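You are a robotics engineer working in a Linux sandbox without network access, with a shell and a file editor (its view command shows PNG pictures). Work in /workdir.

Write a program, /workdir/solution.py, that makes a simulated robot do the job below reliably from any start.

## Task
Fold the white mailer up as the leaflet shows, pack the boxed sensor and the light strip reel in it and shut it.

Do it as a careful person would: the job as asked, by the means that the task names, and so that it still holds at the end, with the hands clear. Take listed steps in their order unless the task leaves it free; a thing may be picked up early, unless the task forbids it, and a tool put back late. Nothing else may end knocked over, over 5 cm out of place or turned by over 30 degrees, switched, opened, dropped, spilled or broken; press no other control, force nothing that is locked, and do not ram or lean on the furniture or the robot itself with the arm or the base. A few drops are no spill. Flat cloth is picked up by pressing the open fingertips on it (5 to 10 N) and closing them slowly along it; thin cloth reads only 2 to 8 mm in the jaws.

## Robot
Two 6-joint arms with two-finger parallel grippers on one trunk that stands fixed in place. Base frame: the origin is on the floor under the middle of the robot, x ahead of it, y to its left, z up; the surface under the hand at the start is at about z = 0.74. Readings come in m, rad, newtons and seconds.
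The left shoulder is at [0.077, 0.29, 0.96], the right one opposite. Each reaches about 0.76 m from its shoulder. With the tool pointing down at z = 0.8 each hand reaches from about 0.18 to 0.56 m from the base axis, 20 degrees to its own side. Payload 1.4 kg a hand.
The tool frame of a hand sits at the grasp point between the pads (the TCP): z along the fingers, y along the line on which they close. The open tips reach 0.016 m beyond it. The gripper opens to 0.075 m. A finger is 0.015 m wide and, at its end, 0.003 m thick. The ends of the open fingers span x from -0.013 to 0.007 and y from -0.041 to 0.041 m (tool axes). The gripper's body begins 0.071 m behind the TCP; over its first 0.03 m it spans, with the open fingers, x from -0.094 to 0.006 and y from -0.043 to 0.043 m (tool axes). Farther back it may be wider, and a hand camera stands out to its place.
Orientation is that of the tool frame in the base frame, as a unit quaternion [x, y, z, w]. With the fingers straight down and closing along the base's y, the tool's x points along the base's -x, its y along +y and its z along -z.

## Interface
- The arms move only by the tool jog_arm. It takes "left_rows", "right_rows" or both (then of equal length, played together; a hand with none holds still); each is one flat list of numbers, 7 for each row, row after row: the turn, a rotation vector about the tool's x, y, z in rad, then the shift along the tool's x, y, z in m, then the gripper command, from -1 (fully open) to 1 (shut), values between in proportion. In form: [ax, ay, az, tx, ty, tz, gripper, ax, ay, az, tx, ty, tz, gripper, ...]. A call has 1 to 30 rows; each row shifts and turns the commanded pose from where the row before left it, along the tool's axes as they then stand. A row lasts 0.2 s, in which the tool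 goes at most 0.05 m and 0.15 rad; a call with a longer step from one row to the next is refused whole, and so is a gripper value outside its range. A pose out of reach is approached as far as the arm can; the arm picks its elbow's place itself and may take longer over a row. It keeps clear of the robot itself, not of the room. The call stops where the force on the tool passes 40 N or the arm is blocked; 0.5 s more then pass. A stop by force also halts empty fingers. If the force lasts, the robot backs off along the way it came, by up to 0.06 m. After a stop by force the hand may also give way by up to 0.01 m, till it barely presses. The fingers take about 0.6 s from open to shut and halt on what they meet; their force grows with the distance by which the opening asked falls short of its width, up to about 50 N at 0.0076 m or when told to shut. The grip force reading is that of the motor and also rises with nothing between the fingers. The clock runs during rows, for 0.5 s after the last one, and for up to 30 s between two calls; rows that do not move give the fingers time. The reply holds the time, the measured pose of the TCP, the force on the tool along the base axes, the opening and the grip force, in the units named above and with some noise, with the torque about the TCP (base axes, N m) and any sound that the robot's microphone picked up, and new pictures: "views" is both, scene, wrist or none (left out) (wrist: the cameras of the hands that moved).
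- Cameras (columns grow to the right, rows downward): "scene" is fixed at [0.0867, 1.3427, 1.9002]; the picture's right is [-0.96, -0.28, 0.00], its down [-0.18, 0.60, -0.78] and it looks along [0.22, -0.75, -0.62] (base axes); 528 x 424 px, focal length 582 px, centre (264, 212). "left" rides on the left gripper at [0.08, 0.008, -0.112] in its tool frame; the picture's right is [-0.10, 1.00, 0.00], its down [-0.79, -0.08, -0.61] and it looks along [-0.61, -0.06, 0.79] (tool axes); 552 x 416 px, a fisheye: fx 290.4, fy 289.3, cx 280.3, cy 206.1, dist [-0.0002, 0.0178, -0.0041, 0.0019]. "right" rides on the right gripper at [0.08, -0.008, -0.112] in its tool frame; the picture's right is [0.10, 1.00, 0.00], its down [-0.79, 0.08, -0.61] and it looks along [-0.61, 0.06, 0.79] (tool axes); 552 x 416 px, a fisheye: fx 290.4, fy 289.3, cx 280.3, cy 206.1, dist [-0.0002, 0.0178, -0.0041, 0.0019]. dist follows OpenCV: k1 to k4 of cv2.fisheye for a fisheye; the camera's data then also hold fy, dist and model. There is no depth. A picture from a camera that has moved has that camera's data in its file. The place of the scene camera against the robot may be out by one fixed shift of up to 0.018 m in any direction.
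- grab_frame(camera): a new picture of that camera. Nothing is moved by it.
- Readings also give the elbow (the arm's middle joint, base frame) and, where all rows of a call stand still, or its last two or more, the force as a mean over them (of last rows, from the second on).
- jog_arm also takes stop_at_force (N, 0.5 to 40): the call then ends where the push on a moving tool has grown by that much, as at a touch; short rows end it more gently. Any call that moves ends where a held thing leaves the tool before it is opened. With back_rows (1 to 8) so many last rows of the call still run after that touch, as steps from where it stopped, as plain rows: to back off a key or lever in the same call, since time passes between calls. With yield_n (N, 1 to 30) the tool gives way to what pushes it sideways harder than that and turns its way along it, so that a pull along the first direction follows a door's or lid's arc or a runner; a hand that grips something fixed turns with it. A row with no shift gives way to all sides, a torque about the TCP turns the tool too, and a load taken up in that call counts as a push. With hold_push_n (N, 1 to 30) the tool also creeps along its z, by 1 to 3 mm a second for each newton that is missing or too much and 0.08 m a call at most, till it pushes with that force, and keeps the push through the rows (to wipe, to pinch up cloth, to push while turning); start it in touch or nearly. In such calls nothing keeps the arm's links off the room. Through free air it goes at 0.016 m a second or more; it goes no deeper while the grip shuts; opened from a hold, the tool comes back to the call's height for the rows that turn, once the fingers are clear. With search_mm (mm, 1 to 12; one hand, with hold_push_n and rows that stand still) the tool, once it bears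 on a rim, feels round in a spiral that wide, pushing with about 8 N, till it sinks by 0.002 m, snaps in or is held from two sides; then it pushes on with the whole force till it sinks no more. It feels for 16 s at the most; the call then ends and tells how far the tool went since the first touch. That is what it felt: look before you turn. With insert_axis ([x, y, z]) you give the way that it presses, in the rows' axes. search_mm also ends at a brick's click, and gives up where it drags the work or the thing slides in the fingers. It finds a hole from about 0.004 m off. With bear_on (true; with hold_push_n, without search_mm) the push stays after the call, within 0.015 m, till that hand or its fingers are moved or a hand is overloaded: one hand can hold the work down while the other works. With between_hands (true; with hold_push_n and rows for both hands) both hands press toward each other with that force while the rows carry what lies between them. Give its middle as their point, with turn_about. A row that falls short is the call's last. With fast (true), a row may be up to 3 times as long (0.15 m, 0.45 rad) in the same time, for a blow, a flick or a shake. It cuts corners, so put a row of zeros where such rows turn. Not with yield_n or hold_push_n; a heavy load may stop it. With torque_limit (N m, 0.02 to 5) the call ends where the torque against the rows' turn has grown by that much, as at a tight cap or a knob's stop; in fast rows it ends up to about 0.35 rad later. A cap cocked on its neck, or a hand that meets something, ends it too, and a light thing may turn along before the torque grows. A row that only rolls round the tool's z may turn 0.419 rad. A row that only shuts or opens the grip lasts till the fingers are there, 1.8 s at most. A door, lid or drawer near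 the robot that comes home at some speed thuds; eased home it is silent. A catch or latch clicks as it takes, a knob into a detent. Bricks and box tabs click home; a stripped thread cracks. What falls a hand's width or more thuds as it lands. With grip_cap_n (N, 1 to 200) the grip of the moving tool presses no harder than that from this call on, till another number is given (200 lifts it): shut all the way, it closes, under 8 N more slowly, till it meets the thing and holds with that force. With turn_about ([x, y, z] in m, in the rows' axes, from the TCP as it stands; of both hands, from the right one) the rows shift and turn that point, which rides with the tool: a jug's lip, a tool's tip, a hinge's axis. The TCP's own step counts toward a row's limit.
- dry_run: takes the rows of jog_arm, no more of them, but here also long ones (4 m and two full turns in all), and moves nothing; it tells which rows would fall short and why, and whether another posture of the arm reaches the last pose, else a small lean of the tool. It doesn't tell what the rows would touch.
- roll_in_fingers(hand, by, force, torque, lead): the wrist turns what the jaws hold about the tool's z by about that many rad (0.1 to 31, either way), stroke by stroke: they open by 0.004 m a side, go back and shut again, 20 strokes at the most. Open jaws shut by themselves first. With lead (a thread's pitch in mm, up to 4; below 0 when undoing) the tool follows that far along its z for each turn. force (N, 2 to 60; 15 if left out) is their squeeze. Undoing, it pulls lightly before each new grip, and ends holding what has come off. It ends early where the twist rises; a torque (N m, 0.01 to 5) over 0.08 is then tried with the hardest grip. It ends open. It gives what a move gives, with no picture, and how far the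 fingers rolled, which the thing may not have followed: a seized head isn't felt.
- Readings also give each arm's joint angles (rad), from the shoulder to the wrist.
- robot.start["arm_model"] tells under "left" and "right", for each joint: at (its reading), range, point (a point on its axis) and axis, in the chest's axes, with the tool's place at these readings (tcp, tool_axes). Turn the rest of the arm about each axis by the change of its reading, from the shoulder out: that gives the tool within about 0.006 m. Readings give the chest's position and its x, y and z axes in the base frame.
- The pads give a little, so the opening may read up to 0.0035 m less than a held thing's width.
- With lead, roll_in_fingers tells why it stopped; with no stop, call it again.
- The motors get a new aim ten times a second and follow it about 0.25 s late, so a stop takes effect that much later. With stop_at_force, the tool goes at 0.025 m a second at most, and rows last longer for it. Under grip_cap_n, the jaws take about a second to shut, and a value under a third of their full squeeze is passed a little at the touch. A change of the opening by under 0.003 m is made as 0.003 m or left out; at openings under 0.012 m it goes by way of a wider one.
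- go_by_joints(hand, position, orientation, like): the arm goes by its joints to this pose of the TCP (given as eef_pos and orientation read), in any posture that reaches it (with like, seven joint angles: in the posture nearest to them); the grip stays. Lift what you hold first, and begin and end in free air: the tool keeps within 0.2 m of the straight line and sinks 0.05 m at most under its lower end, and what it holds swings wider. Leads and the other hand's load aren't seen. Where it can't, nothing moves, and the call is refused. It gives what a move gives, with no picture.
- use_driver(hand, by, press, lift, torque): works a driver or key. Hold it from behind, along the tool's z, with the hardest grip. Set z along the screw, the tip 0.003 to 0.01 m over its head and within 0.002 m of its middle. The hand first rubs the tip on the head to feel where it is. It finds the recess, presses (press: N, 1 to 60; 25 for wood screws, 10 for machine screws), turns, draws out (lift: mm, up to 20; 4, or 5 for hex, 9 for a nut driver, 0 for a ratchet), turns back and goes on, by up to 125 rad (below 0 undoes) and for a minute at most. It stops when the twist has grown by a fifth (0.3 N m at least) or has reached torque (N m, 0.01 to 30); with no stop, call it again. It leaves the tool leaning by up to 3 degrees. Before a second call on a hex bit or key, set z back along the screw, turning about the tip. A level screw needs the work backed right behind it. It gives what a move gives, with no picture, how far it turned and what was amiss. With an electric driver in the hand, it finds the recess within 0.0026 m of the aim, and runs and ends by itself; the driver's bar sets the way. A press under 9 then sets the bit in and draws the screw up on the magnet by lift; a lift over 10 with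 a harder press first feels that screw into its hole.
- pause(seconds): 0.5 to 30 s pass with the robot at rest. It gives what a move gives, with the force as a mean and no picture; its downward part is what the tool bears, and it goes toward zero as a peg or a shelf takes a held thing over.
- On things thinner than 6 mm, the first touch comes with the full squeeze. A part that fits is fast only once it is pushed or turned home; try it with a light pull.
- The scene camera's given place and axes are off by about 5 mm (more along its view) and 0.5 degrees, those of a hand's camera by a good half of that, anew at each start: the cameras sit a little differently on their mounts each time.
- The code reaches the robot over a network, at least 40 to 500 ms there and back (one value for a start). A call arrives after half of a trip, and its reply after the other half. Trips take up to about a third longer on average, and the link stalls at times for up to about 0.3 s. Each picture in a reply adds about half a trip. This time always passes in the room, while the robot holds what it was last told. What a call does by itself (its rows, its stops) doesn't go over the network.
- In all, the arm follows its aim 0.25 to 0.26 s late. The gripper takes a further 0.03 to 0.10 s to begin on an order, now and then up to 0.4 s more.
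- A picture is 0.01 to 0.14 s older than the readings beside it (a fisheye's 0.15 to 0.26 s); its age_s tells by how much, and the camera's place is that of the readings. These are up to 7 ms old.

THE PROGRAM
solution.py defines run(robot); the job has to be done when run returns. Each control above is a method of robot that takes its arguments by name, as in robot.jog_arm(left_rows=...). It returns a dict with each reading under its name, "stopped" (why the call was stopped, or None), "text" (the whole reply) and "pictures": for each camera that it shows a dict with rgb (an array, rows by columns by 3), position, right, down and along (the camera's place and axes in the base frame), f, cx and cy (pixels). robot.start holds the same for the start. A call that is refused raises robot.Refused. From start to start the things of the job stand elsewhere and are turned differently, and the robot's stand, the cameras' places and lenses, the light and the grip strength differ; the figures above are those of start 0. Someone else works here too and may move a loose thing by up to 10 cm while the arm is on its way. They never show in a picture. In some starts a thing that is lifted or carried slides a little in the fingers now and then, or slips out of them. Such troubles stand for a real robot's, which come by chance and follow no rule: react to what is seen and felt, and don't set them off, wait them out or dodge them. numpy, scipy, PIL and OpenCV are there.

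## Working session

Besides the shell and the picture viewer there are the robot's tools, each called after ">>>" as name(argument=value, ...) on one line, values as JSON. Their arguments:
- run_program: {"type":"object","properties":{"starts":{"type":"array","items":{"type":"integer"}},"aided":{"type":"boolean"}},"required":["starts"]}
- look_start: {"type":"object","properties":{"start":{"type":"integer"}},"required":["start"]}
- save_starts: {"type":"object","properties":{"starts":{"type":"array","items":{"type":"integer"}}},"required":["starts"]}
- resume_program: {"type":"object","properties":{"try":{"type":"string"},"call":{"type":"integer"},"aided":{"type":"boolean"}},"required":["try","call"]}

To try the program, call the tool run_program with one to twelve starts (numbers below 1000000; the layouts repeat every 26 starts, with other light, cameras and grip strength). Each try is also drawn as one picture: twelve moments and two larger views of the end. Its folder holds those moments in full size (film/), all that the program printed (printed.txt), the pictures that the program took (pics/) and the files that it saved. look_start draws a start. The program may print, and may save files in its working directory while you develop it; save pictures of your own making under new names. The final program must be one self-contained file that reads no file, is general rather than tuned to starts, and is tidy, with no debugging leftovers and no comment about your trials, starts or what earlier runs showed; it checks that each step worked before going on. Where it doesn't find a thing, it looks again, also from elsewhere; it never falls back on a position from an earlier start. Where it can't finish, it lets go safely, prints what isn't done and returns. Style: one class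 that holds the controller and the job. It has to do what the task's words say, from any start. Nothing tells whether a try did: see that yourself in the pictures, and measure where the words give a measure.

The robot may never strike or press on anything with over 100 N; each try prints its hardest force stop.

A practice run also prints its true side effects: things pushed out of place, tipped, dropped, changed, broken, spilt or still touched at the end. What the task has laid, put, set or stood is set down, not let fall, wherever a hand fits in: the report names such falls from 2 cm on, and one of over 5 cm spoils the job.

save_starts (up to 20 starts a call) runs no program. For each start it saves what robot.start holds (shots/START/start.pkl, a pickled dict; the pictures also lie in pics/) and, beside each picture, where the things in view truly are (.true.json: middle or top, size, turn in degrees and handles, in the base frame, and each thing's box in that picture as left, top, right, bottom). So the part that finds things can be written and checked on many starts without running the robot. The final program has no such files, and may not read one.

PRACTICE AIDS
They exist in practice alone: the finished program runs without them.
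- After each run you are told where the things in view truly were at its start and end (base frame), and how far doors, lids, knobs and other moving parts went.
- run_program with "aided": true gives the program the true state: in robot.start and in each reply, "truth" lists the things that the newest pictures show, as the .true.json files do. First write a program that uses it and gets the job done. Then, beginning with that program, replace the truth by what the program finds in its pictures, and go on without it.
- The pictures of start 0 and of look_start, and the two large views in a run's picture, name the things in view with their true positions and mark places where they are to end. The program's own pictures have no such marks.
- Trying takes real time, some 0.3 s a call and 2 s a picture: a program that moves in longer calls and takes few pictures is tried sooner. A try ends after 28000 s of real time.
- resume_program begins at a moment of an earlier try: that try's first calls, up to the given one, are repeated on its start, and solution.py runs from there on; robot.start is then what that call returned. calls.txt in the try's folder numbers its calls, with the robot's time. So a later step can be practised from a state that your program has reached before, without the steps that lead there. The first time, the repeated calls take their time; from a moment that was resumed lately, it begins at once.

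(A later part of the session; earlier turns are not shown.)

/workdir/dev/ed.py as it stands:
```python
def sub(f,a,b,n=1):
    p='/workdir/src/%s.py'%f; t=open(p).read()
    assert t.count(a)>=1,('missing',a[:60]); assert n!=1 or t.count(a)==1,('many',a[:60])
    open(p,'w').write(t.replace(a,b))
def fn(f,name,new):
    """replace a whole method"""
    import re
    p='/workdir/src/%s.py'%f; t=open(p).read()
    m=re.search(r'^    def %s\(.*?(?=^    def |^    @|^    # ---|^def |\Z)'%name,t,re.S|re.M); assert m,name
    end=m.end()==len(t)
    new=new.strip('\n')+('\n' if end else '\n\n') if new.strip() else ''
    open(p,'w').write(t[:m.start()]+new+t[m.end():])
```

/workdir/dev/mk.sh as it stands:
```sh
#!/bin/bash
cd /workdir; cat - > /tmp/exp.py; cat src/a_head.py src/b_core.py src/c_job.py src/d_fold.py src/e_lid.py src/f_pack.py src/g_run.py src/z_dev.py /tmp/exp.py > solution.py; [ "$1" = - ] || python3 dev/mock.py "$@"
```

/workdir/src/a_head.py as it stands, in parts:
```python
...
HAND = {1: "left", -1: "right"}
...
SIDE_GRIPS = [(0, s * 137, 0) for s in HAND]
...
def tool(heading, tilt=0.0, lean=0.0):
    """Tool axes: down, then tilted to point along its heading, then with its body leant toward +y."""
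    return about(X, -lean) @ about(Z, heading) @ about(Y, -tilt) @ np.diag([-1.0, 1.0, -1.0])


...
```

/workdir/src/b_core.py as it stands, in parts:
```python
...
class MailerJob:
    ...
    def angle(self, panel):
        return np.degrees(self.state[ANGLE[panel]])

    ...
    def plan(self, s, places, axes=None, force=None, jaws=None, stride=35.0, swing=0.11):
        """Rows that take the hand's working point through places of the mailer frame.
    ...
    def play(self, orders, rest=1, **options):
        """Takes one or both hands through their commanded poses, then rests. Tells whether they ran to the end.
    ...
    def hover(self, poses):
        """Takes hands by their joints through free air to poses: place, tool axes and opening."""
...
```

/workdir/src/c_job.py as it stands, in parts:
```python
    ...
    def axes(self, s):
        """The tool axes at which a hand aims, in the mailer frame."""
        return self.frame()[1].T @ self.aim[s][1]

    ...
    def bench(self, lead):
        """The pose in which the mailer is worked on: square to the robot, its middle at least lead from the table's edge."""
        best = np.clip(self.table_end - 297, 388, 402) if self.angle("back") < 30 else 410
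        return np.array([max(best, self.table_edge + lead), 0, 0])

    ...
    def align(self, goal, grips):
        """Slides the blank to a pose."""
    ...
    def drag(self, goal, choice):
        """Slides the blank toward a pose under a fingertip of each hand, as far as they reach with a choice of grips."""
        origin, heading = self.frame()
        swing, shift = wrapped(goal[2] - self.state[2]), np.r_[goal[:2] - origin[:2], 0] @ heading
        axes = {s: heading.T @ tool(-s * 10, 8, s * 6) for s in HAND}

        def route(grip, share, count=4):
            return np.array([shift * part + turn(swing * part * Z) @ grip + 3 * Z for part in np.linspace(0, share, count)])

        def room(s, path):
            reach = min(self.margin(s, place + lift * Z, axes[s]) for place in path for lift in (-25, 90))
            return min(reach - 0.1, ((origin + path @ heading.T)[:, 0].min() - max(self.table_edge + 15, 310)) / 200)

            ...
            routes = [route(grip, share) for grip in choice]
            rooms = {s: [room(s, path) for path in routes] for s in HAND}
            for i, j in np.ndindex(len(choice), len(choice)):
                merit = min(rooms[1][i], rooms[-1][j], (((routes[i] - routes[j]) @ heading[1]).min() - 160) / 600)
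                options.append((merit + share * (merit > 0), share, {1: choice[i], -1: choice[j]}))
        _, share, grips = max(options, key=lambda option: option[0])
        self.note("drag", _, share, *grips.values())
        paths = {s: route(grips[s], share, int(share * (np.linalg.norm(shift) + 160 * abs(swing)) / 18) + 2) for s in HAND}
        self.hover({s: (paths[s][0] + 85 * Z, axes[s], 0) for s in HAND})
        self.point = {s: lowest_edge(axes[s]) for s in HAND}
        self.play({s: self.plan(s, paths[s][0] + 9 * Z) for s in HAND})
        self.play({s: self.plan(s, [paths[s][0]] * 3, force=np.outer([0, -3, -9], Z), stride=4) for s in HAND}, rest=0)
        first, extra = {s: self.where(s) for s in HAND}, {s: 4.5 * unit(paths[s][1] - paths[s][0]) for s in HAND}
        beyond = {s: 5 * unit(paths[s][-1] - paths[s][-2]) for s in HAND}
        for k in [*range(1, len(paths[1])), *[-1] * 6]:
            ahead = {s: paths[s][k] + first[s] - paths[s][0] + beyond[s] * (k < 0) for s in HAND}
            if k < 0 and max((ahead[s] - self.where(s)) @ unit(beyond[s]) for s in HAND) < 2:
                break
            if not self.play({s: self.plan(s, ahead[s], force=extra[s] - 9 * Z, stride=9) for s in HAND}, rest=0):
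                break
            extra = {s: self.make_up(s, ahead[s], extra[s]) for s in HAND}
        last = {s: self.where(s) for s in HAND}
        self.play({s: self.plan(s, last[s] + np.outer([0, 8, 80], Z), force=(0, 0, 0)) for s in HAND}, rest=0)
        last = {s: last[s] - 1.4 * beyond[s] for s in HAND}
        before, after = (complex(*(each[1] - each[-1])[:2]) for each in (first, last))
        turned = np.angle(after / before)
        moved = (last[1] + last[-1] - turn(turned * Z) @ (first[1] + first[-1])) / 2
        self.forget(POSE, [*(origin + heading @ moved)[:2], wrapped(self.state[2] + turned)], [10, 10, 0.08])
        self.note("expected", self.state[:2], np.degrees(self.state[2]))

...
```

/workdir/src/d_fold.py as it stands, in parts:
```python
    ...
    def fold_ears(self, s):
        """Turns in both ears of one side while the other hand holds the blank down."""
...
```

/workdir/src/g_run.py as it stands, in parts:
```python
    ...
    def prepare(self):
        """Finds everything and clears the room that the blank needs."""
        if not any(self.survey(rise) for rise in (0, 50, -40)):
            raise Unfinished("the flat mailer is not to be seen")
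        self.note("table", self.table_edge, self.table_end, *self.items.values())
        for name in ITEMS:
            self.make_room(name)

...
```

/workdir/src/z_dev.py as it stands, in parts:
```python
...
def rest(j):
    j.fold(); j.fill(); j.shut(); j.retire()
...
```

```bash
cd /workdir; python3 - <<'E'
exec(open('/workdir/dev/ed.py').read())
sub('c_job','''axes = {s: heading.T @ tool(-s * 10, 8, s * 6) for s in HAND}''','''axes = {s: heading.T @ (tool(0, 12, s * 28) if self.angle("back") > 30 else tool(-s * 10, 8, s * 6)) for s in HAND}''')
sub('c_job','''self.hover({s: (paths[s][0] + 85 * Z, axes[s], 0) for s in HAND})''','''self.hover({s: (paths[s][0] - 85 * axes[s][:, 2], axes[s], 0) for s in HAND})''')
sub('c_job','''self.play({s: self.plan(s, last[s] + np.outer([0, 8, 80], Z), force=(0, 0, 0)) for s in HAND}, rest=0)''','''self.play({s: self.plan(s, last[s] - np.outer([0, 8, 80], axes[s][:, 2]), force=(0, 0, 0)) for s in HAND}, rest=0)''')
E
dev/mk.sh ck432.9 <<'E'
def exp(j):
    j.state[0]=360
    j.fold_ears(-1)
E
ls ck | wc -l; grep -h "CK" runs/093_start41/log.txt;  grep -h "CK" runs/093_start44/log.txt
```

```text
== fold_ears(-1) t=0 [360. -10.] 
drag:953 l Lw=2
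drag:953 r Rw=1
drag:954 l Lw=1
drag:954 r Rw=2
drag:961 l Lw=3
drag:961 r Rw=1 Rbe=1
drag:965 r Rw=2 Rbe=1
fold_back_ear:1185 r Rbe=4 Rw=1
fold_back_ear:1187 r Rw=1
fold_front_ear:1212 r Rw=3 LID=3
fold_front_ear:1214 r LID=5 Rw=3
fold_front_ear:1215 r Rw=1 LID=0
fold_front_ear:1218 r LID=4
mock t=62
151
== CK make_room('sensor') 13 24.0
== CK make_room('reel') 39 70.2
== CK fold_front 59 100.9
== CK fold_back 210 322.2
== CK fold_ears(-1) 285 432.9
== CK fold_ears(1) 324 489.5
== CK make_room('sensor') 13 23.0
== CK make_room('reel') 31 49.3
== CK fold_front 51 76.5
== CK fold_back 194 287.8
== CK fold_ears(-1) 263 391.4
== CK fold_ears(1) 304 449.5
== CK fold_side(-1) 345 508.6
== CK roll_side(-1) 385 560.8
== CK roll_side(-1) 415 599.2
== CK roll_side(-1) 444 634.9
== CK roll_side(-1) 481 680.4
```

```bash
cd /workdir; grep -n "def hand_parts" -A14 src/a_head.py; for t in "25, s * 25" "30, s * 15"; do python3 - "$t" <<'E'
import sys,re
p='/workdir/src/c_job.py'; t=open(p).read(); t=re.sub(r'\(tool\(0, \d+, s \* \d+\) if self.angle\("back"\) > 30','(tool(0, %s) if self.angle("back") > 30'%sys.argv[1],t); open(p,'w').write(t)
E
dev/mk.sh ck432.9 <<'E'
def exp(j):
    j.state[0]=360
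    j.align(j.bench(62),SIDE_GRIPS)
    j.state[:3]=420,40,0.2
    j.align(j.bench(62),SIDE_GRIPS)
E
done
```

```text
122:def hand_parts(gap):
123-    """Corners of the convex parts of a hand in the tool frame: two fingers, body, camera and wrist."""
124-    def block(xs, ys, zs):
125-        return np.array([(x, y, z) for x in xs for y in ys for z in zs], float)
126-
127-    parts = []
128-    for side in (1, -1):
129-        near = [(16, -5, 3), (0, -13, 4.5), (-16, -30, 9.5)]
130-        far = [(-16, -30, 9.5), (-55, -94, 29)]
131-        for sections in (near, far):
132-            parts.append(np.vstack([block((x, 7), (side * gap / 2, side * (gap / 2 + t)), (z,)) for z, x, t in sections]))
133-    return parts + [block((-94, 7), (-55, 55), (-55, -105)), block((0, 105), (-22, 22), (-105, -145)),
134-                    block((-80, -8), (-38, 38), (-105, -205))]
135-
136-
drag:961 l Lw=0
drag:961 r Rw=1 Rbe=1
drag:965 l Lw=0
drag:965 r Rw=1 Rbe=1
mock t=33
drag:951 l trunk=9
drag:951 r trunk=11
drag:953 l trunk=13
drag:953 r trunk=15
drag:961 l Lw=1
drag:961 r Rw=1 Rbe=1
drag:965 l Lw=1
drag:965 r Rw=0 Rbe=1
mock t=34
```

```bash
cd /workdir; sed -i 's/(tool(0, 30, s \* 15) if self.angle("back") > 30/(tool(0, 23, s * 25) if self.angle("back") > 30/' src/c_job.py; cat > /tmp/full.py <<'E'
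SILENT=True
def exp(j): j.prepare(); rest(j)
E
cat > /tmp/fullm.py <<'E'
def exp(j): j.prepare(); rest(j)
E
dev/mk.sh 15 < /tmp/fullm.py | cut -c1-110; dev/mk.sh - < /tmp/full.py
```

```text
== make_room('sensor') t=4 [470. 102.] 
== make_room('reel') t=42 [470. 102.] 
== fold_front t=64 [470. 102.] 
shovel:1007 r Rfe=5 Ri=3
shovel:1009 r Rfe=5 Ri=1
== fold_back t=237 [404.   0.] 
start_back:1133 r cmdhand=3
shovel:1007 l Lw=2 Li=3
shovel:1009 l Lw=2 Li=1
fold_back:1157 l Lw=3
== fold_ears(-1) t=320 [404.   0.] 
fold_back_ear:1185 r Rbe=4 Rw=1
fold_back_ear:1187 r Rw=1
fold_front_ear:1215 r Rw=1 LID=2
== fold_ears(1) t=367 [404.   0.] 
fold_back_ear:1185 l Lbe=3 Lw=1
fold_back_ear:1187 l Lw=1
fold_front_ear:1212 l Lw=5
fold_front_ear:1215 l Lw=1 LID=2
== fold_side(-1) t=415 [404.   0.] 
hold_by_ear:1259 l Lw=5
start_side:1318 r Ri=5
== roll_side(-1) t=447 [404.   0.] 
raise_side:1347 r Ri=0 Ro=4 Rt=2
raise_side:1349 r Ri=1
roll_side:1366 r Rfe=5
release:1297 l Lw=5 Lt=2 Li=4
seat_tabs:1386 r Rfe=2
seat_tabs:1391 r Rfe=2
seat_tabs:1394 r Rfe=5
== fold_side(1) t=489 [404.   0.] 
hold_by_wall:1290 r Rfe=1 Ro=4 Rt=1 Ri=1 cmdtrunk=4
start_side:1318 l Li=5
== roll_side(1) t=520 [404.   0.] 
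raise_side:1347 l Li=0 Lw=3 Lt=2 Lo=4
raise_side:1349 l Li=1 Lw=3
roll_side:1366 l Lw=3 Lfe=5
release:1297 r Rfe=1 Ro=4 Rt=1 Ri=1
seat_tabs:1386 l Lw=4 Lfe=2
seat_tabs:1391 l Lw=4 Lfe=2
seat_tabs:1394 l Lw=4 Lfe=5
click_side:1410 l TUCK=4
click_side:1411 l TUCK=4 LID=4 Lw=4
click_side:1412 l Lw=6 LID=4
click_side:1414 l LID=4 TUCK=4
== pack('sensor') t=562 [404.   0.] 
== make_room('sensor') t=562 [404.   0.] 
take:1670 l TUCK=1
== pack('reel') t=589 [404.   0.] 
== make_room('reel') t=589 [404.   0.] 
== fold_flaps(1) t=616 [404.   0.] 
hold_by_wall:1283 r F=6
fold_tuck:1465 l TUCK=0 Lw=1 LID=1
fold_tuck:1467 l Lw=2 LID=2 TUCK=2
fold_wing:1491 l Lw=0 LID=3
fold_wing:1495 l Lw=1 LID=1
fold_wing:1499 l Lw=1
fold_wing:1500 l Lw=1
== fold_flaps(-1) t=683 [404.   0.] 
hold_by_wall:1283 l F=6
hold_by_wall:1290 l Lt=2 Li=4 Lo=4 cmdtrunk=4
fold_wing:1491 r Rw=1 LID=1
fold_wing:1495 r Rw=1 LID=1
fold_wing:1499 r Rw=1
fold_wing:1500 r Rw=2
== lower_lid(1) t=740 [404.   0.] 
lower_lid:1547 l TUCK=1 LID=4
lower_lid:1553 l Lw=5
lower_lid:1555 l Lw=5
lower_lid:1557 l Lw=5 TUCK=3
mock t=779
```

>>> run_program(starts=[27,30,34,41,44,48,36,50], aided=true)

```text
start 27: the program ran to its end; ended at 367 s after 231 calls; force stops 1, the hardest at 40 N; side effects: none; picture: runs/104_start27/film.png
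truly, at the start (base frame, m): white mailer middle [0.456, 0.085, 0.741], turned -97.0 degrees; boxed sensor middle [0.395, 0.417, 0.749], turned -142.0 degrees; white mailer inside top [0.46, 0.084, 0.743], turned -97.0 degrees; light strip reel middle [0.539, -0.174, 0.748], turned -31.0 degrees; white mailer left front ear middle [0.383, 0.209, 0.741], turned to -0.0 degrees (shut 90.0, open 0.0); white mailer front wall middle [0.369, 0.095, 0.741], turned to 0.0 degrees (shut 90.0, open 0.0); white mailer left outer wall middle [0.47, 0.209, 0.741], turned to -0.0 degrees (shut 90.0, open 0.0); white mailer left wall top middle [0.474, 0.244, 0.741], turned to 0.0 degrees (shut 90.0, open 0.0); white mailer right front ear middle [0.356, -0.019, 0.741], turned to -0.0 degrees (shut 90.0, open 0.0); white mailer left inner wall middle [0.478, 0.278, 0.741], turned to 0.0 degrees (shut 90.0, open 0.0); white mailer right outer wall middle [0.441, -0.039, 0.741], turned to -0.0 degrees (shut 90.0, open 0.0); white mailer left back ear middle [0.555, 0.189, 0.741], turned to 0.0 degrees (shut 90.0, open 0.0); white mailer back wall middle [0.543, 0.075, 0.741], turned to -0.0 degrees (shut 90.0, open 0.0); white mailer right wall top middle [0.437, -0.074, 0.741], turned to 0.0 degrees (shut 90.0, open 0.0); white mailer right inner wall middle [0.433, -0.108, 0.741], turned to 0.0 degrees (shut 90.0, open 0.0); white mailer right back ear middle [0.528, -0.039, 0.741], turned to 0.0 degrees (shut 90.0, open 0.0)
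truly, at the end (base frame, m): white mailer middle [0.489, 0.052, 0.742], turned -51.0 degrees; boxed sensor middle [0.395, 0.417, 0.749], turned -142.0 degrees; white mailer inside top [0.492, 0.055, 0.743], turned -51.0 degrees; light strip reel middle [0.496, -0.364, 0.748], turned -32.0 degrees; white mailer left front ear middle [0.359, 0.095, 0.766], turned to -1.3 degrees (shut 90.0, open 0.0); white mailer left inner wall middle [0.367, 0.204, 0.742], turned to 0.1 degrees (shut 90.0, open 0.0); white mailer left wall top middle [0.389, 0.177, 0.742], turned to 0.1 degrees (shut 90.0, open 0.0); white mailer left outer wall middle [0.41, 0.15, 0.742], turned to -0.0 degrees (shut 90.0, open 0.0); white mailer left back ear middle [0.484, 0.196, 0.742], turned to 1.0 degrees (shut 90.0, open 0.0); white mailer front wall middle [0.431, 0.006, 0.767], turned to 54.8 degrees (shut 90.0, open 0.0); white mailer right front ear middle [0.506, -0.081, 0.769], turned to 10.4 degrees (shut 90.0, open 0.0); white mailer back wall middle [0.557, 0.107, 0.742], turned to -0.0 degrees (shut 90.0, open 0.0); white mailer left lid wing middle [0.559, 0.244, 0.742], turned to 1.1 degrees (shut 90.0, open 0.0); white mailer right outer wall middle [0.567, -0.045, 0.742], turned to 0.1 degrees (shut 90.0, open 0.0); white mailer lid middle [0.625, 0.161, 0.742], turned to 0.0 degrees (shut 90.0, open 0.0); white mailer right wall top middle [0.589, -0.073, 0.742], turned to 0.7 degrees (shut 90.0, open 0.0)
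truly, parts that move: white mailer left front ear turns from 90 (shut) to 0 (open) degrees: -0 at the start, -1.4 to -0 on the way, -1.3 at the end; white mailer front wall turns from 90 (shut) to 0 (open) degrees: 0 at the start, 0 to 125.8 on the way, 54.8 at the end; white mailer left outer wall turns from 90 (shut) to 0 (open) degrees: -0 at the start, -0 to 1.5 on the way, -0 at the end; white mailer left wall top turns from 90 (shut) to 0 (open) degrees: 0 at the start, -0.1 to 0.1 on the way, 0.1 at the end; white mailer right front ear turns from 90 (shut) to 0 (open) degrees: -0 at the start, -0 to 49 on the way, 10.4 at the end; white mailer left inner wall turns from 90 (shut) to 0 (open) degrees: 0 at the start, 0 to 0.1 on the way, 0.1 at the end; white mailer right outer wall turns from 90 (shut) to 0 (open) degrees: -0 at the start, -5.4 to 0.4 on the way, 0.1 at the end; white mailer left back ear turns from 90 (shut) to 0 (open) degrees: 0 at the start, 0 to 1.3 on the way, 1 at the end
UNFINISHED the mailer is not to be seen as it should be | looks failed 7

start 30: the program ran to its end; ended at 1028 s after 724 calls; force stops 0; side effects: none; picture: runs/104_start30/film.png
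truly, at the start (base frame, m): white mailer middle [0.518, 0.034, 0.741], turned 135.0 degrees; boxed sensor middle [0.489, 0.388, 0.749], turned 149.0 degrees; white mailer inside top [0.515, 0.031, 0.743], turned 135.0 degrees; light strip reel middle [0.567, -0.333, 0.748], turned 26.0 degrees; white mailer tuck flap middle [0.336, -0.148, 0.741], turned to -0.0 degrees (shut 90.0, open 0.0); white mailer left lid wing middle [0.468, -0.164, 0.741], turned to 0.0 degrees (shut 90.0, open 0.0); white mailer right inner wall middle [0.381, 0.171, 0.741], turned to 0.0 degrees (shut 90.0, open 0.0); white mailer lid middle [0.394, -0.089, 0.741], turned to -0.0 degrees (shut 90.0, open 0.0)
truly, at the end (base frame, m): white mailer right wall top middle [0.414, -0.098, 0.805], turned to 81.3 degrees (shut 90.0, open 0.0); white mailer left wall top middle [0.397, 0.082, 0.805], turned to 80.4 degrees (shut 90.0, open 0.0); white mailer right outer wall middle [0.414, -0.101, 0.773], turned to 89.6 degrees (shut 90.0, open 0.0); white mailer left outer wall middle [0.397, 0.085, 0.773], turned to 89.6 degrees (shut 90.0, open 0.0); white mailer right inner wall middle [0.413, -0.094, 0.775], turned to 97.9 degrees (shut 90.0, open 0.0); white mailer left inner wall middle [0.398, 0.078, 0.775], turned to 98.9 degrees (shut 90.0, open 0.0); white mailer front wall middle [0.349, -0.013, 0.773], turned to 89.3 degrees (shut 90.0, open 0.0); white mailer tuck flap middle [0.352, -0.013, 0.772], turned to 88.3 degrees (shut 90.0, open 0.0); white mailer lid middle [0.406, -0.008, 0.802], turned to 91.3 degrees (shut 90.0, open 0.0)
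truly, parts that move: white mailer tuck flap turns from 90 (shut) to 0 (open) degrees: -0 at the start, -0.5 to 125.3 on the way, 88.3 at the end; white mailer left lid wing turns from 90 (shut) to 0 (open) degrees: 0 at the start, -5.8 to 172 on the way, 95.6 at the end; white mailer right inner wall turns from 90 (shut) to 0 (open) degrees: 0 at the start, 0 to 111.2 on the way, 97.9 at the end; white mailer lid turns from 90 (shut) to 0 (open) degrees: -0 at the start, -26 to 91.4 on the way, 91.3 at the end; white mailer right wall top turns from 90 (shut) to 0 (open) degrees: 0 at the start, -0.5 to 98.4 on the way, 81.3 at the end; white mailer right outer wall turns from 90 (shut) to 0 (open) degrees: -0 at the start, -6.5 to 90.4 on the way, 89.6 at the end; white mailer right back ear turns from 90 (shut) to 0 (open) degrees: 0 at the start, -5.9 to 141.5 on the way, 89.5 at the end; white mailer right lid wing turns from 90 (shut) to 0 (open) degrees: 0 at the start, 0 to 172 on the way, 95.2 at the end
DONE | looks failed 2

start 34: the program ran to its end; ended at 1199 s after 728 calls; force stops 1, the hardest at 40 N; side effects: none; picture: runs/104_start34/film.png
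truly, at the start (base frame, m): white mailer middle [0.467, 0.102, 0.741], turned -159.0 degrees; boxed sensor middle [0.415, 0.385, 0.749], turned 99.0 degrees; white mailer inside top [0.468, 0.099, 0.743], turned -159.0 degrees; light strip reel middle [0.306, -0.226, 0.748], turned -51.0 degrees; white mailer right inner wall middle [0.286, 0.032, 0.741], turned to 0.0 degrees (shut 90.0, open 0.0); white mailer right wall top middle [0.318, 0.045, 0.741], turned to 0.0 degrees (shut 90.0, open 0.0); white mailer right outer wall middle [0.35, 0.057, 0.741], turned to -0.0 degrees (shut 90.0, open 0.0); white mailer right back ear middle [0.391, -0.02, 0.741], turned to 0.0 degrees (shut 90.0, open 0.0); white mailer right lid wing middle [0.432, -0.099, 0.741], turned to 0.0 degrees (shut 90.0, open 0.0); white mailer right front ear middle [0.329, 0.142, 0.741], turned to -0.0 degrees (shut 90.0, open 0.0); white mailer front wall middle [0.435, 0.184, 0.741], turned to 0.0 degrees (shut 90.0, open 0.0); white mailer back wall middle [0.499, 0.02, 0.741], turned to -0.0 degrees (shut 90.0, open 0.0); white mailer lid middle [0.53, -0.06, 0.741], turned to -0.0 degrees (shut 90.0, open 0.0); white mailer left front ear middle [0.543, 0.225, 0.741], turned to -0.0 degrees (shut 90.0, open 0.0); white mailer tuck flap middle [0.56, -0.137, 0.741], turned to -0.0 degrees (shut 90.0, open 0.0); white mailer left outer wall middle [0.584, 0.147, 0.741], turned to -0.0 degrees (shut 90.0, open 0.0)
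truly, at the end (base frame, m): white mailer middle [0.405, 0.008, 0.742], turned -80.0 degrees; white mailer left lid wing middle [0.388, 0.11, 0.815], turned to -25.8 degrees (shut 90.0, open 0.0); white mailer left wall top middle [0.39, 0.097, 0.804], turned to 94.9 degrees (shut 90.0, open 0.0); white mailer right wall top middle [0.42, -0.081, 0.805], turned to 82.8 degrees (shut 90.0, open 0.0); white mailer left outer wall middle [0.389, 0.1, 0.773], turned to 89.5 degrees (shut 90.0, open 0.0); white mailer right outer wall middle [0.421, -0.084, 0.773], turned to 89.6 degrees (shut 90.0, open 0.0); white mailer right inner wall middle [0.42, -0.077, 0.774], turned to 96.5 degrees (shut 90.0, open 0.0); white mailer right lid wing middle [0.418, -0.069, 0.781], turned to 98.4 degrees (shut 90.0, open 0.0); white mailer lid middle [0.405, 0.008, 0.804], turned to 88.9 degrees (shut 90.0, open 0.0); white mailer tuck flap middle [0.352, -0.001, 0.776], turned to 90.8 degrees (shut 90.0, open 0.0); white mailer front wall middle [0.349, -0.001, 0.773], turned to 89.1 degrees (shut 90.0, open 0.0); white mailer back wall middle [0.46, 0.018, 0.773], turned to 91.1 degrees (shut 90.0, open 0.0)
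truly, parts that move: white mailer right inner wall turns from 90 (shut) to 0 (open) degrees: 0 at the start, 0 to 111.7 on the way, 96.5 at the end; white mailer right wall top turns from 90 (shut) to 0 (open) degrees: 0 at the start, -0.7 to 97.7 on the way, 82.8 at the end; white mailer right outer wall turns from 90 (shut) to 0 (open) degrees: -0 at the start, -6.4 to 90.4 on the way, 89.6 at the end; white mailer right back ear turns from 90 (shut) to 0 (open) degrees: 0 at the start, -6.7 to 140.5 on the way, 89.5 at the end; white mailer right lid wing turns from 90 (shut) to 0 (open) degrees: 0 at the start, 0 to 172 on the way, 98.4 at the end; white mailer right front ear turns from 90 (shut) to 0 (open) degrees: -0 at the start, -76.9 to 155.9 on the way, 89.5 at the end; white mailer front wall turns from 90 (shut) to 0 (open) degrees: 0 at the start, 0 to 160.8 on the way, 89.1 at the end; white mailer back wall turns from 90 (shut) to 0 (open) degrees: -0 at the start, -0 to 91.2 on the way, 91.1 at the end
DONE | looks failed 2

start 41: the program ran to its end; ended at 500 s after 324 calls; force stops 1, the hardest at 40 N; side effects: kit mailer left side is still touched; picture: runs/104_start41/film.png
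truly, at the start (base frame, m): white mailer middle [0.47, 0.102, 0.741], turned -71.0 degrees; boxed sensor middle [0.68, 0.415, 0.749], turned 106.0 degrees; white mailer inside top [0.474, 0.104, 0.743], turned -71.0 degrees; light strip reel middle [0.435, -0.23, 0.748], turned -29.0 degrees; white mailer left inner wall middle [0.408, 0.286, 0.741], turned to 0.0 degrees (shut 90.0, open 0.0); white mailer left wall top middle [0.419, 0.254, 0.741], turned to 0.0 degrees (shut 90.0, open 0.0); white mailer left outer wall middle [0.43, 0.221, 0.741], turned to -0.0 degrees (shut 90.0, open 0.0); white mailer left front ear middle [0.351, 0.184, 0.741], turned to -0.0 degrees (shut 90.0, open 0.0); white mailer left back ear middle [0.515, 0.239, 0.741], turned to 0.0 degrees (shut 90.0, open 0.0)
truly, at the end (base frame, m): white mailer middle [0.365, 0.038, 0.741], turned -103.0 degrees; boxed sensor middle [0.507, 0.399, 0.749], turned -179.0 degrees; white mailer inside top [0.369, 0.037, 0.743], turned -103.0 degrees; light strip reel middle [0.453, -0.363, 0.748], turned -27.0 degrees; white mailer left outer wall middle [0.393, 0.16, 0.741], turned to -0.0 degrees (shut 90.0, open 0.0); white mailer left wall top middle [0.4, 0.194, 0.742], turned to 1.2 degrees (shut 90.0, open 0.0); white mailer left back ear middle [0.452, 0.136, 0.771], turned to -1.4 degrees (shut 90.0, open 0.0); white mailer left front ear middle [0.319, 0.16, 0.772], turned to -40.5 degrees (shut 90.0, open 0.0); white mailer left inner wall middle [0.408, 0.225, 0.753], turned to 20.4 degrees (shut 90.0, open 0.0); white mailer right lid wing middle [0.42, -0.083, 0.857], turned to -0.1 degrees (shut 90.0, open 0.0); white mailer right back ear middle [0.395, -0.086, 0.772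], turned to 12.9 degrees (shut 90.0, open 0.0); white mailer front wall middle [0.31, 0.05, 0.773], turned to 90.9 degrees (shut 90.0, open 0.0); white mailer left lid wing middle [0.465, 0.123, 0.858], turned to 5.1 degrees (shut 90.0, open 0.0); white mailer back wall middle [0.426, 0.024, 0.773], turned to 78.2 degrees (shut 90.0, open 0.0); white mailer right inner wall middle [0.322, -0.149, 0.752], turned to 19.8 degrees (shut 90.0, open 0.0); white mailer right wall top middle [0.329, -0.118, 0.742], turned to 0.4 degrees (shut 90.0, open 0.0)
truly, parts that move: white mailer left inner wall turns from 90 (shut) to 0 (open) degrees: 0 at the start, 0 to 49.2 on the way, 20.4 at the end; white mailer left wall top turns from 90 (shut) to 0 (open) degrees: 0 at the start, -0.1 to 4.3 on the way, 1.2 at the end; white mailer left outer wall turns from 90 (shut) to 0 (open) degrees: -0 at the start, -0.1 to 3.2 on the way, -0 at the end; white mailer left front ear turns from 90 (shut) to 0 (open) degrees: -0 at the start, -76.8 to -0 on the way, -40.5 at the end; white mailer left back ear turns from 90 (shut) to 0 (open) degrees: 0 at the start, -6.7 to 1.5 on the way, -1.4 at the end; white mailer front wall turns from 90 (shut) to 0 (open) degrees: 0 at the start, 0 to 160.7 on the way, 90.9 at the end; white mailer right front ear turns from 90 (shut) to 0 (open) degrees: -0 at the start, -76.8 to 51.6 on the way, -40.4 at the end; white mailer right inner wall turns from 90 (shut) to 0 (open) degrees: 0 at the start, 0 to 48.3 on the way, 19.8 at the end
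UNFINISHED the mailer is not to be seen as it should be | looks failed 5

start 44: the program ran to its end; ended at 1067 s after 753 calls; force stops 1, the hardest at 40 N; side effects: none; picture: runs/104_start44/film.png
truly, at the start (base frame, m): white mailer middle [0.32, -0.019, 0.741], turned -116.0 degrees; boxed sensor middle [0.322, 0.382, 0.749], turned 148.0 degrees; white mailer inside top [0.323, -0.021, 0.743], turned -116.0 degrees; light strip reel middle [0.247, -0.312, 0.748], turned 42.0 degrees; white mailer right outer wall middle [0.266, -0.132, 0.741], turned to -0.0 degrees (shut 90.0, open 0.0); white mailer right back ear middle [0.348, -0.16, 0.741], turned to 0.0 degrees (shut 90.0, open 0.0); white mailer right wall top middle [0.251, -0.163, 0.741], turned to 0.0 degrees (shut 90.0, open 0.0); white mailer right inner wall middle [0.236, -0.194, 0.741], turned to 0.0 degrees (shut 90.0, open 0.0); white mailer right front ear middle [0.192, -0.085, 0.741], turned to -0.0 degrees (shut 90.0, open 0.0); white mailer right lid wing middle [0.432, -0.19, 0.741], turned to 0.0 degrees (shut 90.0, open 0.0); white mailer back wall middle [0.399, -0.057, 0.741], turned to -0.0 degrees (shut 90.0, open 0.0); white mailer front wall middle [0.241, 0.019, 0.741], turned to 0.0 degrees (shut 90.0, open 0.0); white mailer lid middle [0.477, -0.095, 0.741], turned to -0.0 degrees (shut 90.0, open 0.0); white mailer left back ear middle [0.448, 0.047, 0.741], turned to 0.0 degrees (shut 90.0, open 0.0); white mailer tuck flap middle [0.552, -0.13, 0.741], turned to -0.0 degrees (shut 90.0, open 0.0); white mailer left outer wall middle [0.374, 0.094, 0.741], turned to -0.0 degrees (shut 90.0, open 0.0)
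truly, at the end (base frame, m): white mailer left wall top middle [0.408, 0.1, 0.805], turned to 80.3 degrees (shut 90.0, open 0.0); white mailer right wall top middle [0.416, -0.081, 0.805], turned to 81.2 degrees (shut 90.0, open 0.0); white mailer left outer wall middle [0.408, 0.103, 0.773], turned to 89.6 degrees (shut 90.0, open 0.0); white mailer left inner wall middle [0.408, 0.096, 0.775], turned to 99.0 degrees (shut 90.0, open 0.0); white mailer right outer wall middle [0.416, -0.084, 0.773], turned to 89.6 degrees (shut 90.0, open 0.0); white mailer right inner wall middle [0.416, -0.077, 0.775], turned to 98.0 degrees (shut 90.0, open 0.0); white mailer lid middle [0.413, 0.009, 0.802], turned to 91.3 degrees (shut 90.0, open 0.0); white mailer front wall middle [0.355, 0.007, 0.773], turned to 89.3 degrees (shut 90.0, open 0.0); white mailer tuck flap middle [0.358, 0.007, 0.772], turned to 88.3 degrees (shut 90.0, open 0.0)
truly, parts that move: white mailer right outer wall turns from 90 (shut) to 0 (open) degrees: -0 at the start, -6.3 to 90.4 on the way, 89.6 at the end; white mailer right back ear turns from 90 (shut) to 0 (open) degrees: 0 at the start, -6.1 to 143.8 on the way, 89.5 at the end; white mailer right wall top turns from 90 (shut) to 0 (open) degrees: 0 at the start, -3.4 to 98.8 on the way, 81.2 at the end; white mailer right inner wall turns from 90 (shut) to 0 (open) degrees: 0 at the start, 0 to 109.3 on the way, 98 at the end; white mailer right front ear turns from 90 (shut) to 0 (open) degrees: -0 at the start, -75.5 to 156.5 on the way, 89.5 at the end; white mailer right lid wing turns from 90 (shut) to 0 (open) degrees: 0 at the start, 0 to 172 on the way, 95.2 at the end; white mailer back wall turns from 90 (shut) to 0 (open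) degrees: -0 at the start, -0 to 91.2 on the way, 91.1 at the end; white mailer front wall turns from 90 (shut) to 0 (open) degrees: 0 at the start, 0 to 160.4 on the way, 89.3 at the end
DONE | looks failed 3

start 48: the program ran to its end; ended at 446 s after 342 calls; force stops 1, the hardest at 40 N; side effects: kit mailer left side is still touched; picture: runs/104_start48/film.png
truly, at the start (base frame, m): white mailer middle [0.475, 0.057, 0.741], turned -142.0 degrees; boxed sensor middle [0.542, 0.495, 0.749], turned 132.0 degrees; white mailer inside top [0.477, 0.054, 0.743], turned -142.0 degrees; light strip reel middle [0.433, -0.324, 0.748], turned -136.0 degrees; white mailer right lid wing middle [0.5, -0.145, 0.741], turned to 0.0 degrees (shut 90.0, open 0.0)
truly, at the end (base frame, m): white mailer middle [0.438, 0.006, 0.741], turned -76.0 degrees; boxed sensor middle [0.542, 0.495, 0.749], turned 132.0 degrees; white mailer inside top [0.442, 0.007, 0.743], turned -76.0 degrees; light strip reel middle [0.417, -0.358, 0.748], turned -168.0 degrees; white mailer left wall top middle [0.399, 0.161, 0.742], turned to 1.3 degrees (shut 90.0, open 0.0); white mailer left outer wall middle [0.407, 0.127, 0.741], turned to -0.0 degrees (shut 90.0, open 0.0); white mailer left inner wall middle [0.391, 0.192, 0.751], turned to 16.8 degrees (shut 90.0, open 0.0); white mailer left front ear middle [0.339, 0.097, 0.768], turned to -20.9 degrees (shut 90.0, open 0.0); white mailer left back ear middle [0.476, 0.134, 0.769], turned to -1.4 degrees (shut 90.0, open 0.0); white mailer right inner wall middle [0.486, -0.181, 0.751], turned to 17.6 degrees (shut 90.0, open 0.0); white mailer right wall top middle [0.478, -0.149, 0.742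], turned to 0.9 degrees (shut 90.0, open 0.0); white mailer right back ear middle [0.512, -0.085, 0.777], turned to 50.0 degrees (shut 90.0, open 0.0); white mailer right lid wing middle [0.547, -0.071, 0.857], turned to 33.1 degrees (shut 90.0, open 0.0); white mailer right front ear middle [0.395, -0.122, 0.768], turned to -20.8 degrees (shut 90.0, open 0.0); white mailer right outer wall middle [0.469, -0.116, 0.742], turned to 0.0 degrees (shut 90.0, open 0.0); white mailer left lid wing middle [0.506, 0.131, 0.853], turned to 4.8 degrees (shut 90.0, open 0.0)
truly, parts that move: white mailer right lid wing turns from 90 (shut) to 0 (open) degrees: 0 at the start, 0 to 62.1 on the way, 33.1 at the end; white mailer right inner wall turns from 90 (shut) to 0 (open) degrees: -0 at the start, -0 to 44.7 on the way, 17.6 at the end; white mailer front wall turns from 90 (shut) to 0 (open) degrees: 0 at the start, 0 to 151.2 on the way, 74.8 at the end; white mailer right front ear turns from 90 (shut) to 0 (open) degrees: -0 at the start, -43.7 to 52.3 on the way, -20.8 at the end; white mailer right wall top turns from 90 (shut) to 0 (open) degrees: -0 at the start, -0.1 to 8.4 on the way, 0.9 at the end; white mailer right back ear turns from 90 (shut) to 0 (open) degrees: 0 at the start, -6.7 to 126.6 on the way, 50 at the end; white mailer right outer wall turns from 90 (shut) to 0 (open) degrees: -0 at the start, -8.1 to 2.2 on the way, 0 at the end; white mailer left front ear turns from 90 (shut) to 0 (open) degrees: -0 at the start, -43.4 to -0 on the way, -20.9 at the end
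UNFINISHED the right back ear panel does not keep its fold | looks failed 0

start 36: the program ran to its end; ended at 502 s after 367 calls; force stops 1, the hardest at 40 N; side effects: kit mailer left side is still touched; picture: runs/104_start36/film.png
truly, at the start (base frame, m): white mailer middle [0.336, -0.157, 0.741], turned -66.0 degrees; boxed sensor middle [0.484, 0.18, 0.749], turned 110.0 degrees; white mailer inside top [0.339, -0.156, 0.743], turned -66.0 degrees; light strip reel middle [0.245, -0.411, 0.748], turned -173.0 degrees; white mailer right front ear middle [0.303, -0.297, 0.741], turned to -0.0 degrees (shut 90.0, open 0.0); white mailer right wall top middle [0.4, -0.303, 0.741], turned to 0.0 degrees (shut 90.0, open 0.0); white mailer right inner wall middle [0.414, -0.335, 0.741], turned to 0.0 degrees (shut 90.0, open 0.0); white mailer right outer wall middle [0.386, -0.271, 0.741], turned to -0.0 degrees (shut 90.0, open 0.0); white mailer front wall middle [0.255, -0.193, 0.741], turned to 0.0 degrees (shut 90.0, open 0.0); white mailer right back ear middle [0.461, -0.227, 0.741], turned to 0.0 degrees (shut 90.0, open 0.0); white mailer back wall middle [0.416, -0.122, 0.741], turned to -0.0 degrees (shut 90.0, open 0.0); white mailer left front ear middle [0.21, -0.087, 0.741], turned to -0.0 degrees (shut 90.0, open 0.0); white mailer right lid wing middle [0.538, -0.183, 0.741], turned to 0.0 degrees (shut 90.0, open 0.0); white mailer left outer wall middle [0.285, -0.043, 0.741], turned to -0.0 degrees (shut 90.0, open 0.0); white mailer lid middle [0.495, -0.087, 0.741], turned to -0.0 degrees (shut 90.0, open 0.0); white mailer left back ear middle [0.368, -0.017, 0.741], turned to 0.0 degrees (shut 90.0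, open 0.0)
truly, at the end (base frame, m): white mailer middle [0.371, 0.034, 0.741], turned -89.0 degrees; boxed sensor middle [0.487, 0.354, 0.749], turned 180.0 degrees; white mailer inside top [0.375, 0.034, 0.743], turned -89.0 degrees; light strip reel middle [0.354, -0.461, 0.748], turned 127.0 degrees; white mailer left outer wall middle [0.368, 0.158, 0.741], turned to -0.0 degrees (shut 90.0, open 0.0); white mailer left wall top middle [0.367, 0.193, 0.742], turned to 1.1 degrees (shut 90.0, open 0.0); white mailer left front ear middle [0.296, 0.14, 0.772], turned to -41.7 degrees (shut 90.0, open 0.0); white mailer left back ear middle [0.432, 0.15, 0.771], turned to -1.1 degrees (shut 90.0, open 0.0); white mailer left inner wall middle [0.366, 0.226, 0.751], turned to 16.7 degrees (shut 90.0, open 0.0); white mailer right front ear middle [0.301, -0.077, 0.772], turned to -41.5 degrees (shut 90.0, open 0.0); white mailer right inner wall middle [0.376, -0.159, 0.751], turned to 17.8 degrees (shut 90.0, open 0.0); white mailer right wall top middle [0.375, -0.126, 0.742], turned to 0.6 degrees (shut 90.0, open 0.0); white mailer right outer wall middle [0.375, -0.091, 0.742], turned to 0.0 degrees (shut 90.0, open 0.0); white mailer front wall middle [0.315, 0.032, 0.773], turned to 90.8 degrees (shut 90.0, open 0.0); white mailer left lid wing middle [0.449, 0.14, 0.857], turned to 10.3 degrees (shut 90.0, open 0.0); white mailer back wall middle [0.435, 0.035, 0.772], turned to 76.6 degrees (shut 90.0, open 0.0)
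truly, parts that move: white mailer right front ear turns from 90 (shut) to 0 (open) degrees: -0 at the start, -78.5 to 51.9 on the way, -41.5 at the end; white mailer right wall top turns from 90 (shut) to 0 (open) degrees: 0 at the start, -0.1 to 8.6 on the way, 0.6 at the end; white mailer right inner wall turns from 90 (shut) to 0 (open) degrees: 0 at the start, 0 to 45.4 on the way, 17.8 at the end; white mailer right outer wall turns from 90 (shut) to 0 (open) degrees: -0 at the start, -12.7 to 1 on the way, 0 at the end; white mailer front wall turns from 90 (shut) to 0 (open) degrees: 0 at the start, 0 to 161.2 on the way, 90.8 at the end; white mailer right back ear turns from 90 (shut) to 0 (open) degrees: 0 at the start, -5.7 to 29.4 on the way, 12 at the end; white mailer back wall turns from 90 (shut) to 0 (open) degrees: -0 at the start, -0 to 115.9 on the way, 76.6 at the end; white mailer left front ear turns from 90 (shut) to 0 (open) degrees: -0 at the start, -78.5 to -0 on the way, -41.7 at the end
UNFINISHED the right back ear panel does not keep its fold | looks failed 1

start 50: the program ran to its end; ended at 1088 s after 711 calls; force stops 1, the hardest at 40 N; side effects: none; picture: runs/104_start50/film.png
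truly, at the start (base frame, m): white mailer middle [0.341, 0.179, 0.741], turned -162.0 degrees; boxed sensor middle [0.253, 0.402, 0.749], turned 78.0 degrees; white mailer inside top [0.342, 0.175, 0.743], turned -162.0 degrees; light strip reel middle [0.263, -0.265, 0.748], turned 138.0 degrees; white mailer front wall middle [0.314, 0.262, 0.741], turned to 0.0 degrees (shut 90.0, open 0.0); white mailer right front ear middle [0.205, 0.226, 0.741], turned to -0.0 degrees (shut 90.0, open 0.0); white mailer right outer wall middle [0.222, 0.14, 0.741], turned to -0.0 degrees (shut 90.0, open 0.0); white mailer left front ear middle [0.423, 0.297, 0.741], turned to -0.0 degrees (shut 90.0, open 0.0); white mailer right wall top middle [0.189, 0.129, 0.741], turned to -0.0 degrees (shut 90.0, open 0.0); white mailer right inner wall middle [0.156, 0.119, 0.741], turned to -0.0 degrees (shut 90.0, open 0.0); white mailer left outer wall middle [0.46, 0.218, 0.741], turned to -0.0 degrees (shut 90.0, open 0.0); white mailer back wall middle [0.368, 0.095, 0.741], turned to -0.0 degrees (shut 90.0, open 0.0); white mailer right back ear middle [0.259, 0.061, 0.741], turned to 0.0 degrees (shut 90.0, open 0.0); white mailer left wall top middle [0.493, 0.229, 0.741], turned to 0.0 degrees (shut 90.0, open 0.0); white mailer left back ear middle [0.477, 0.132, 0.741], turned to 0.0 degrees (shut 90.0, open 0.0); white mailer left inner wall middle [0.525, 0.239, 0.741], turned to 0.0 degrees (shut 90.0, open 0.0)
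truly, at the end (base frame, m): white mailer left wall top middle [0.383, 0.094, 0.805], turned to 80.4 degrees (shut 90.0, open 0.0); white mailer right wall top middle [0.391, -0.086, 0.805], turned to 79.8 degrees (shut 90.0, open 0.0); white mailer left outer wall middle [0.383, 0.097, 0.773], turned to 89.6 degrees (shut 90.0, open 0.0); white mailer left inner wall middle [0.383, 0.09, 0.775], turned to 98.9 degrees (shut 90.0, open 0.0); white mailer right outer wall middle [0.391, -0.09, 0.773], turned to 89.6 degrees (shut 90.0, open 0.0); white mailer right inner wall middle [0.391, -0.083, 0.775], turned to 99.5 degrees (shut 90.0, open 0.0); white mailer lid middle [0.387, 0.004, 0.802], turned to 91.2 degrees (shut 90.0, open 0.0); white mailer front wall middle [0.33, 0.001, 0.773], turned to 89.2 degrees (shut 90.0, open 0.0); white mailer tuck flap middle [0.333, 0.001, 0.772], turned to 88.4 degrees (shut 90.0, open 0.0); white mailer back wall middle [0.443, 0.006, 0.773], turned to 91.2 degrees (shut 90.0, open 0.0)
truly, parts that move: white mailer front wall turns from 90 (shut) to 0 (open) degrees: 0 at the start, 0 to 160.3 on the way, 89.2 at the end; white mailer right front ear turns from 90 (shut) to 0 (open) degrees: -0 at the start, -75.3 to 156 on the way, 89.5 at the end; white mailer right outer wall turns from 90 (shut) to 0 (open) degrees: -0 at the start, -5.5 to 90.4 on the way, 89.6 at the end; white mailer left front ear turns from 90 (shut) to 0 (open) degrees: -0 at the start, -75.3 to 155.2 on the way, 89.5 at the end; white mailer right wall top turns from 90 (shut) to 0 (open) degrees: -0 at the start, -2 to 98.1 on the way, 79.8 at the end; white mailer right inner wall turns from 90 (shut) to 0 (open) degrees: -0 at the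 start, -0.1 to 110.6 on the way, 99.5 at the end; white mailer left outer wall turns from 90 (shut) to 0 (open) degrees: -0 at the start, -1.3 to 90.4 on the way, 89.6 at the end; white mailer back wall turns from 90 (shut) to 0 (open) degrees: -0 at the start, -0 to 91.2 on the way, 91.2 at the end
DONE | looks failed 2
```

```bash
cd /workdir; for s in 27 34 41 44 48 36 50; do echo "--- $s"; grep -n -B2 -A3 "force" runs/104_start$s/log.txt | cut -c1-200 | head -9; done
```

```text
--- 27
34-  #26 Llook Lfe=0(-14)! Rfe=15(-34)! | 468 8 11.9 d [7 4] 0.1
35-  #27 Rlook Lfe=0(-14)! | 467 9 11.8 d [7 3] 0.2
36:   !! 181 ['stopped in row 2 (left hand): the force on the tool passed its limit at 40 N (the readings are from after the stop); the commanded pose is now the measured one']
37-   peak [ -6.1 -66.4   0.7]
38-  #28 peek F=102 Rfe=9 | 467 9 11.8 d [53  4] 19.2
39-  #29 RLOOKFAIL F=69(88)! Lfe=-1(-36)! Rfe=10(-36)! | 467 9 11.8 d [53  5] 19.2
--- 34
28-  #20 peek F=57 B=3 Rfe=4 | 400 4 -4.1 d [6 9] 1.1 tilt 3
29-  #21 Rlook F=27 B=0 Rfe=19 | 401 3 -2.5 d [8 9] 0.5
30:   !! 143 ['stopped in row 2 (left hand): the force on the tool passed its limit at 40 N (the readings are from after the stop); the commanded pose is now the measured one']
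31-   peak [ 10.1 -60.5  21.5]
32-  #22 peek F=161 Lfe=-77 Rfe=-77 | 401 3 -2.5 d [23  6] 5.5
33-  #23 Rlook F=92 Lfe=-41 Rfe=-41(-36)! | 418 -0 2.3 d [7 8] 0.7
--- 41
70-  #47 Llook  | 387 -8 1.4 d [17  3] -0.4
71-  #48 Rlook  | 390 -6 1.3 d [14  2] -0.3
72:   !! 296 ['stopped in row 5 (right hand): the force on the tool passed its limit at 40 N (the readings are from after the stop); the commanded pose is now the measured one']
73-   peak
74-  #49 peek B=113 Lbe=-4 Lo=3 Rbe=27 Ro=-11 Rw=-11 | 390 -6 1.3 d [19 37] 1.7 tilt 5
75-  #50 RLOOKFAIL B=78(40)! Lo=0 Rbe=13(0)! Rw=0 | 390 -6 1.3 d [-24  49] -14.3
--- 44
34-  #25 peek F=58 Rfe=3 | 382 -1 -2.7 d [20  5] 0.7 tilt 3
35-  #26 Rlook F=27 Rfe=19 | 382 -1 -2.0 d [20  4] -0.0
36:   !! 154 ['stopped in row 2 (left hand): the force on the tool passed its limit at 40 N (the readings are from after the stop); the commanded pose is now the measured one']
37-   peak [ -7.4 -63.3  22.1]
38-  #27 peek F=160 Lfe=-76 Rfe=-76 | 382 -1 -2.0 d [25  3] 3.0
39-  #28 Rlook F=90 Lfe=-39 Rfe=-39 | 389 -2 0.2 d [18  3] 0.8
--- 48
61-  #39 Llook Lw=5(9)! | 392 -8 3.7 d [16  5] 0.3
62-  #40 Rlook  | 396 -10 2.7 d [14  5] 0.3
63:   !! 273 ['stopped in row 5 (right hand): the force on the tool passed its limit at 40 N (the readings are from after the stop); the commanded pose is now the measured one']
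64-   peak
65-  #41 peek F=76 B=82 Rbe=52 | 396 -10 2.7 d [38 21] 9.3
66-  #42 Rlook B=78 Rw=33(0)! | 412 -0 12.5 d [22  6] -0.5
--- 36
66-  #45 Llook  | 373 -4 0.3 d [ 3 -3] -0.3
67-  #46 Rlook  | 376 -3 0.1 d [ 0 -4] -0.1
68:   !! 287 ['stopped in row 5 (right hand): the force on the tool passed its limit at 40 N (the readings are from after the stop); the commanded pose is now the measured one']
69-   peak
70-  #47 peek B=112 Lw=10 Rbe=16 Ro=-5 Rw=-68 | 376 -3 0.1 d [-22  36] -9.1 tilt 2
71-  #48 RLOOKFAIL B=77(70)! Rbe=12(-10)! Rw=-34(0)! | 376 -3 0.1 d [-32  35] -13.1
--- 50
32-  #24 peek F=54 B=6 Rfe=4 | 386 6 -2.5 d [0 6] -0.5 tilt 6
33-  #25 Rlook F=25 B=0 Rfe=20 | 387 6 -1.5 d [0 4] -0.5
34:   !! 146 ['stopped in row 2 (left hand): the force on the tool passed its limit at 40 N (the readings are from after the stop); the commanded pose is now the measured one']
35-   peak [  3.8 -59.5  24. ]
36-  #26 peek F=160 Lfe=-75 Rfe=-75 | 387 6 -1.5 d [12  2] 4.5
37-  #27 Rlook F=91 Lfe=-40 Rfe=-40 | 399 2 3.1 d [0 5] -0.1
```

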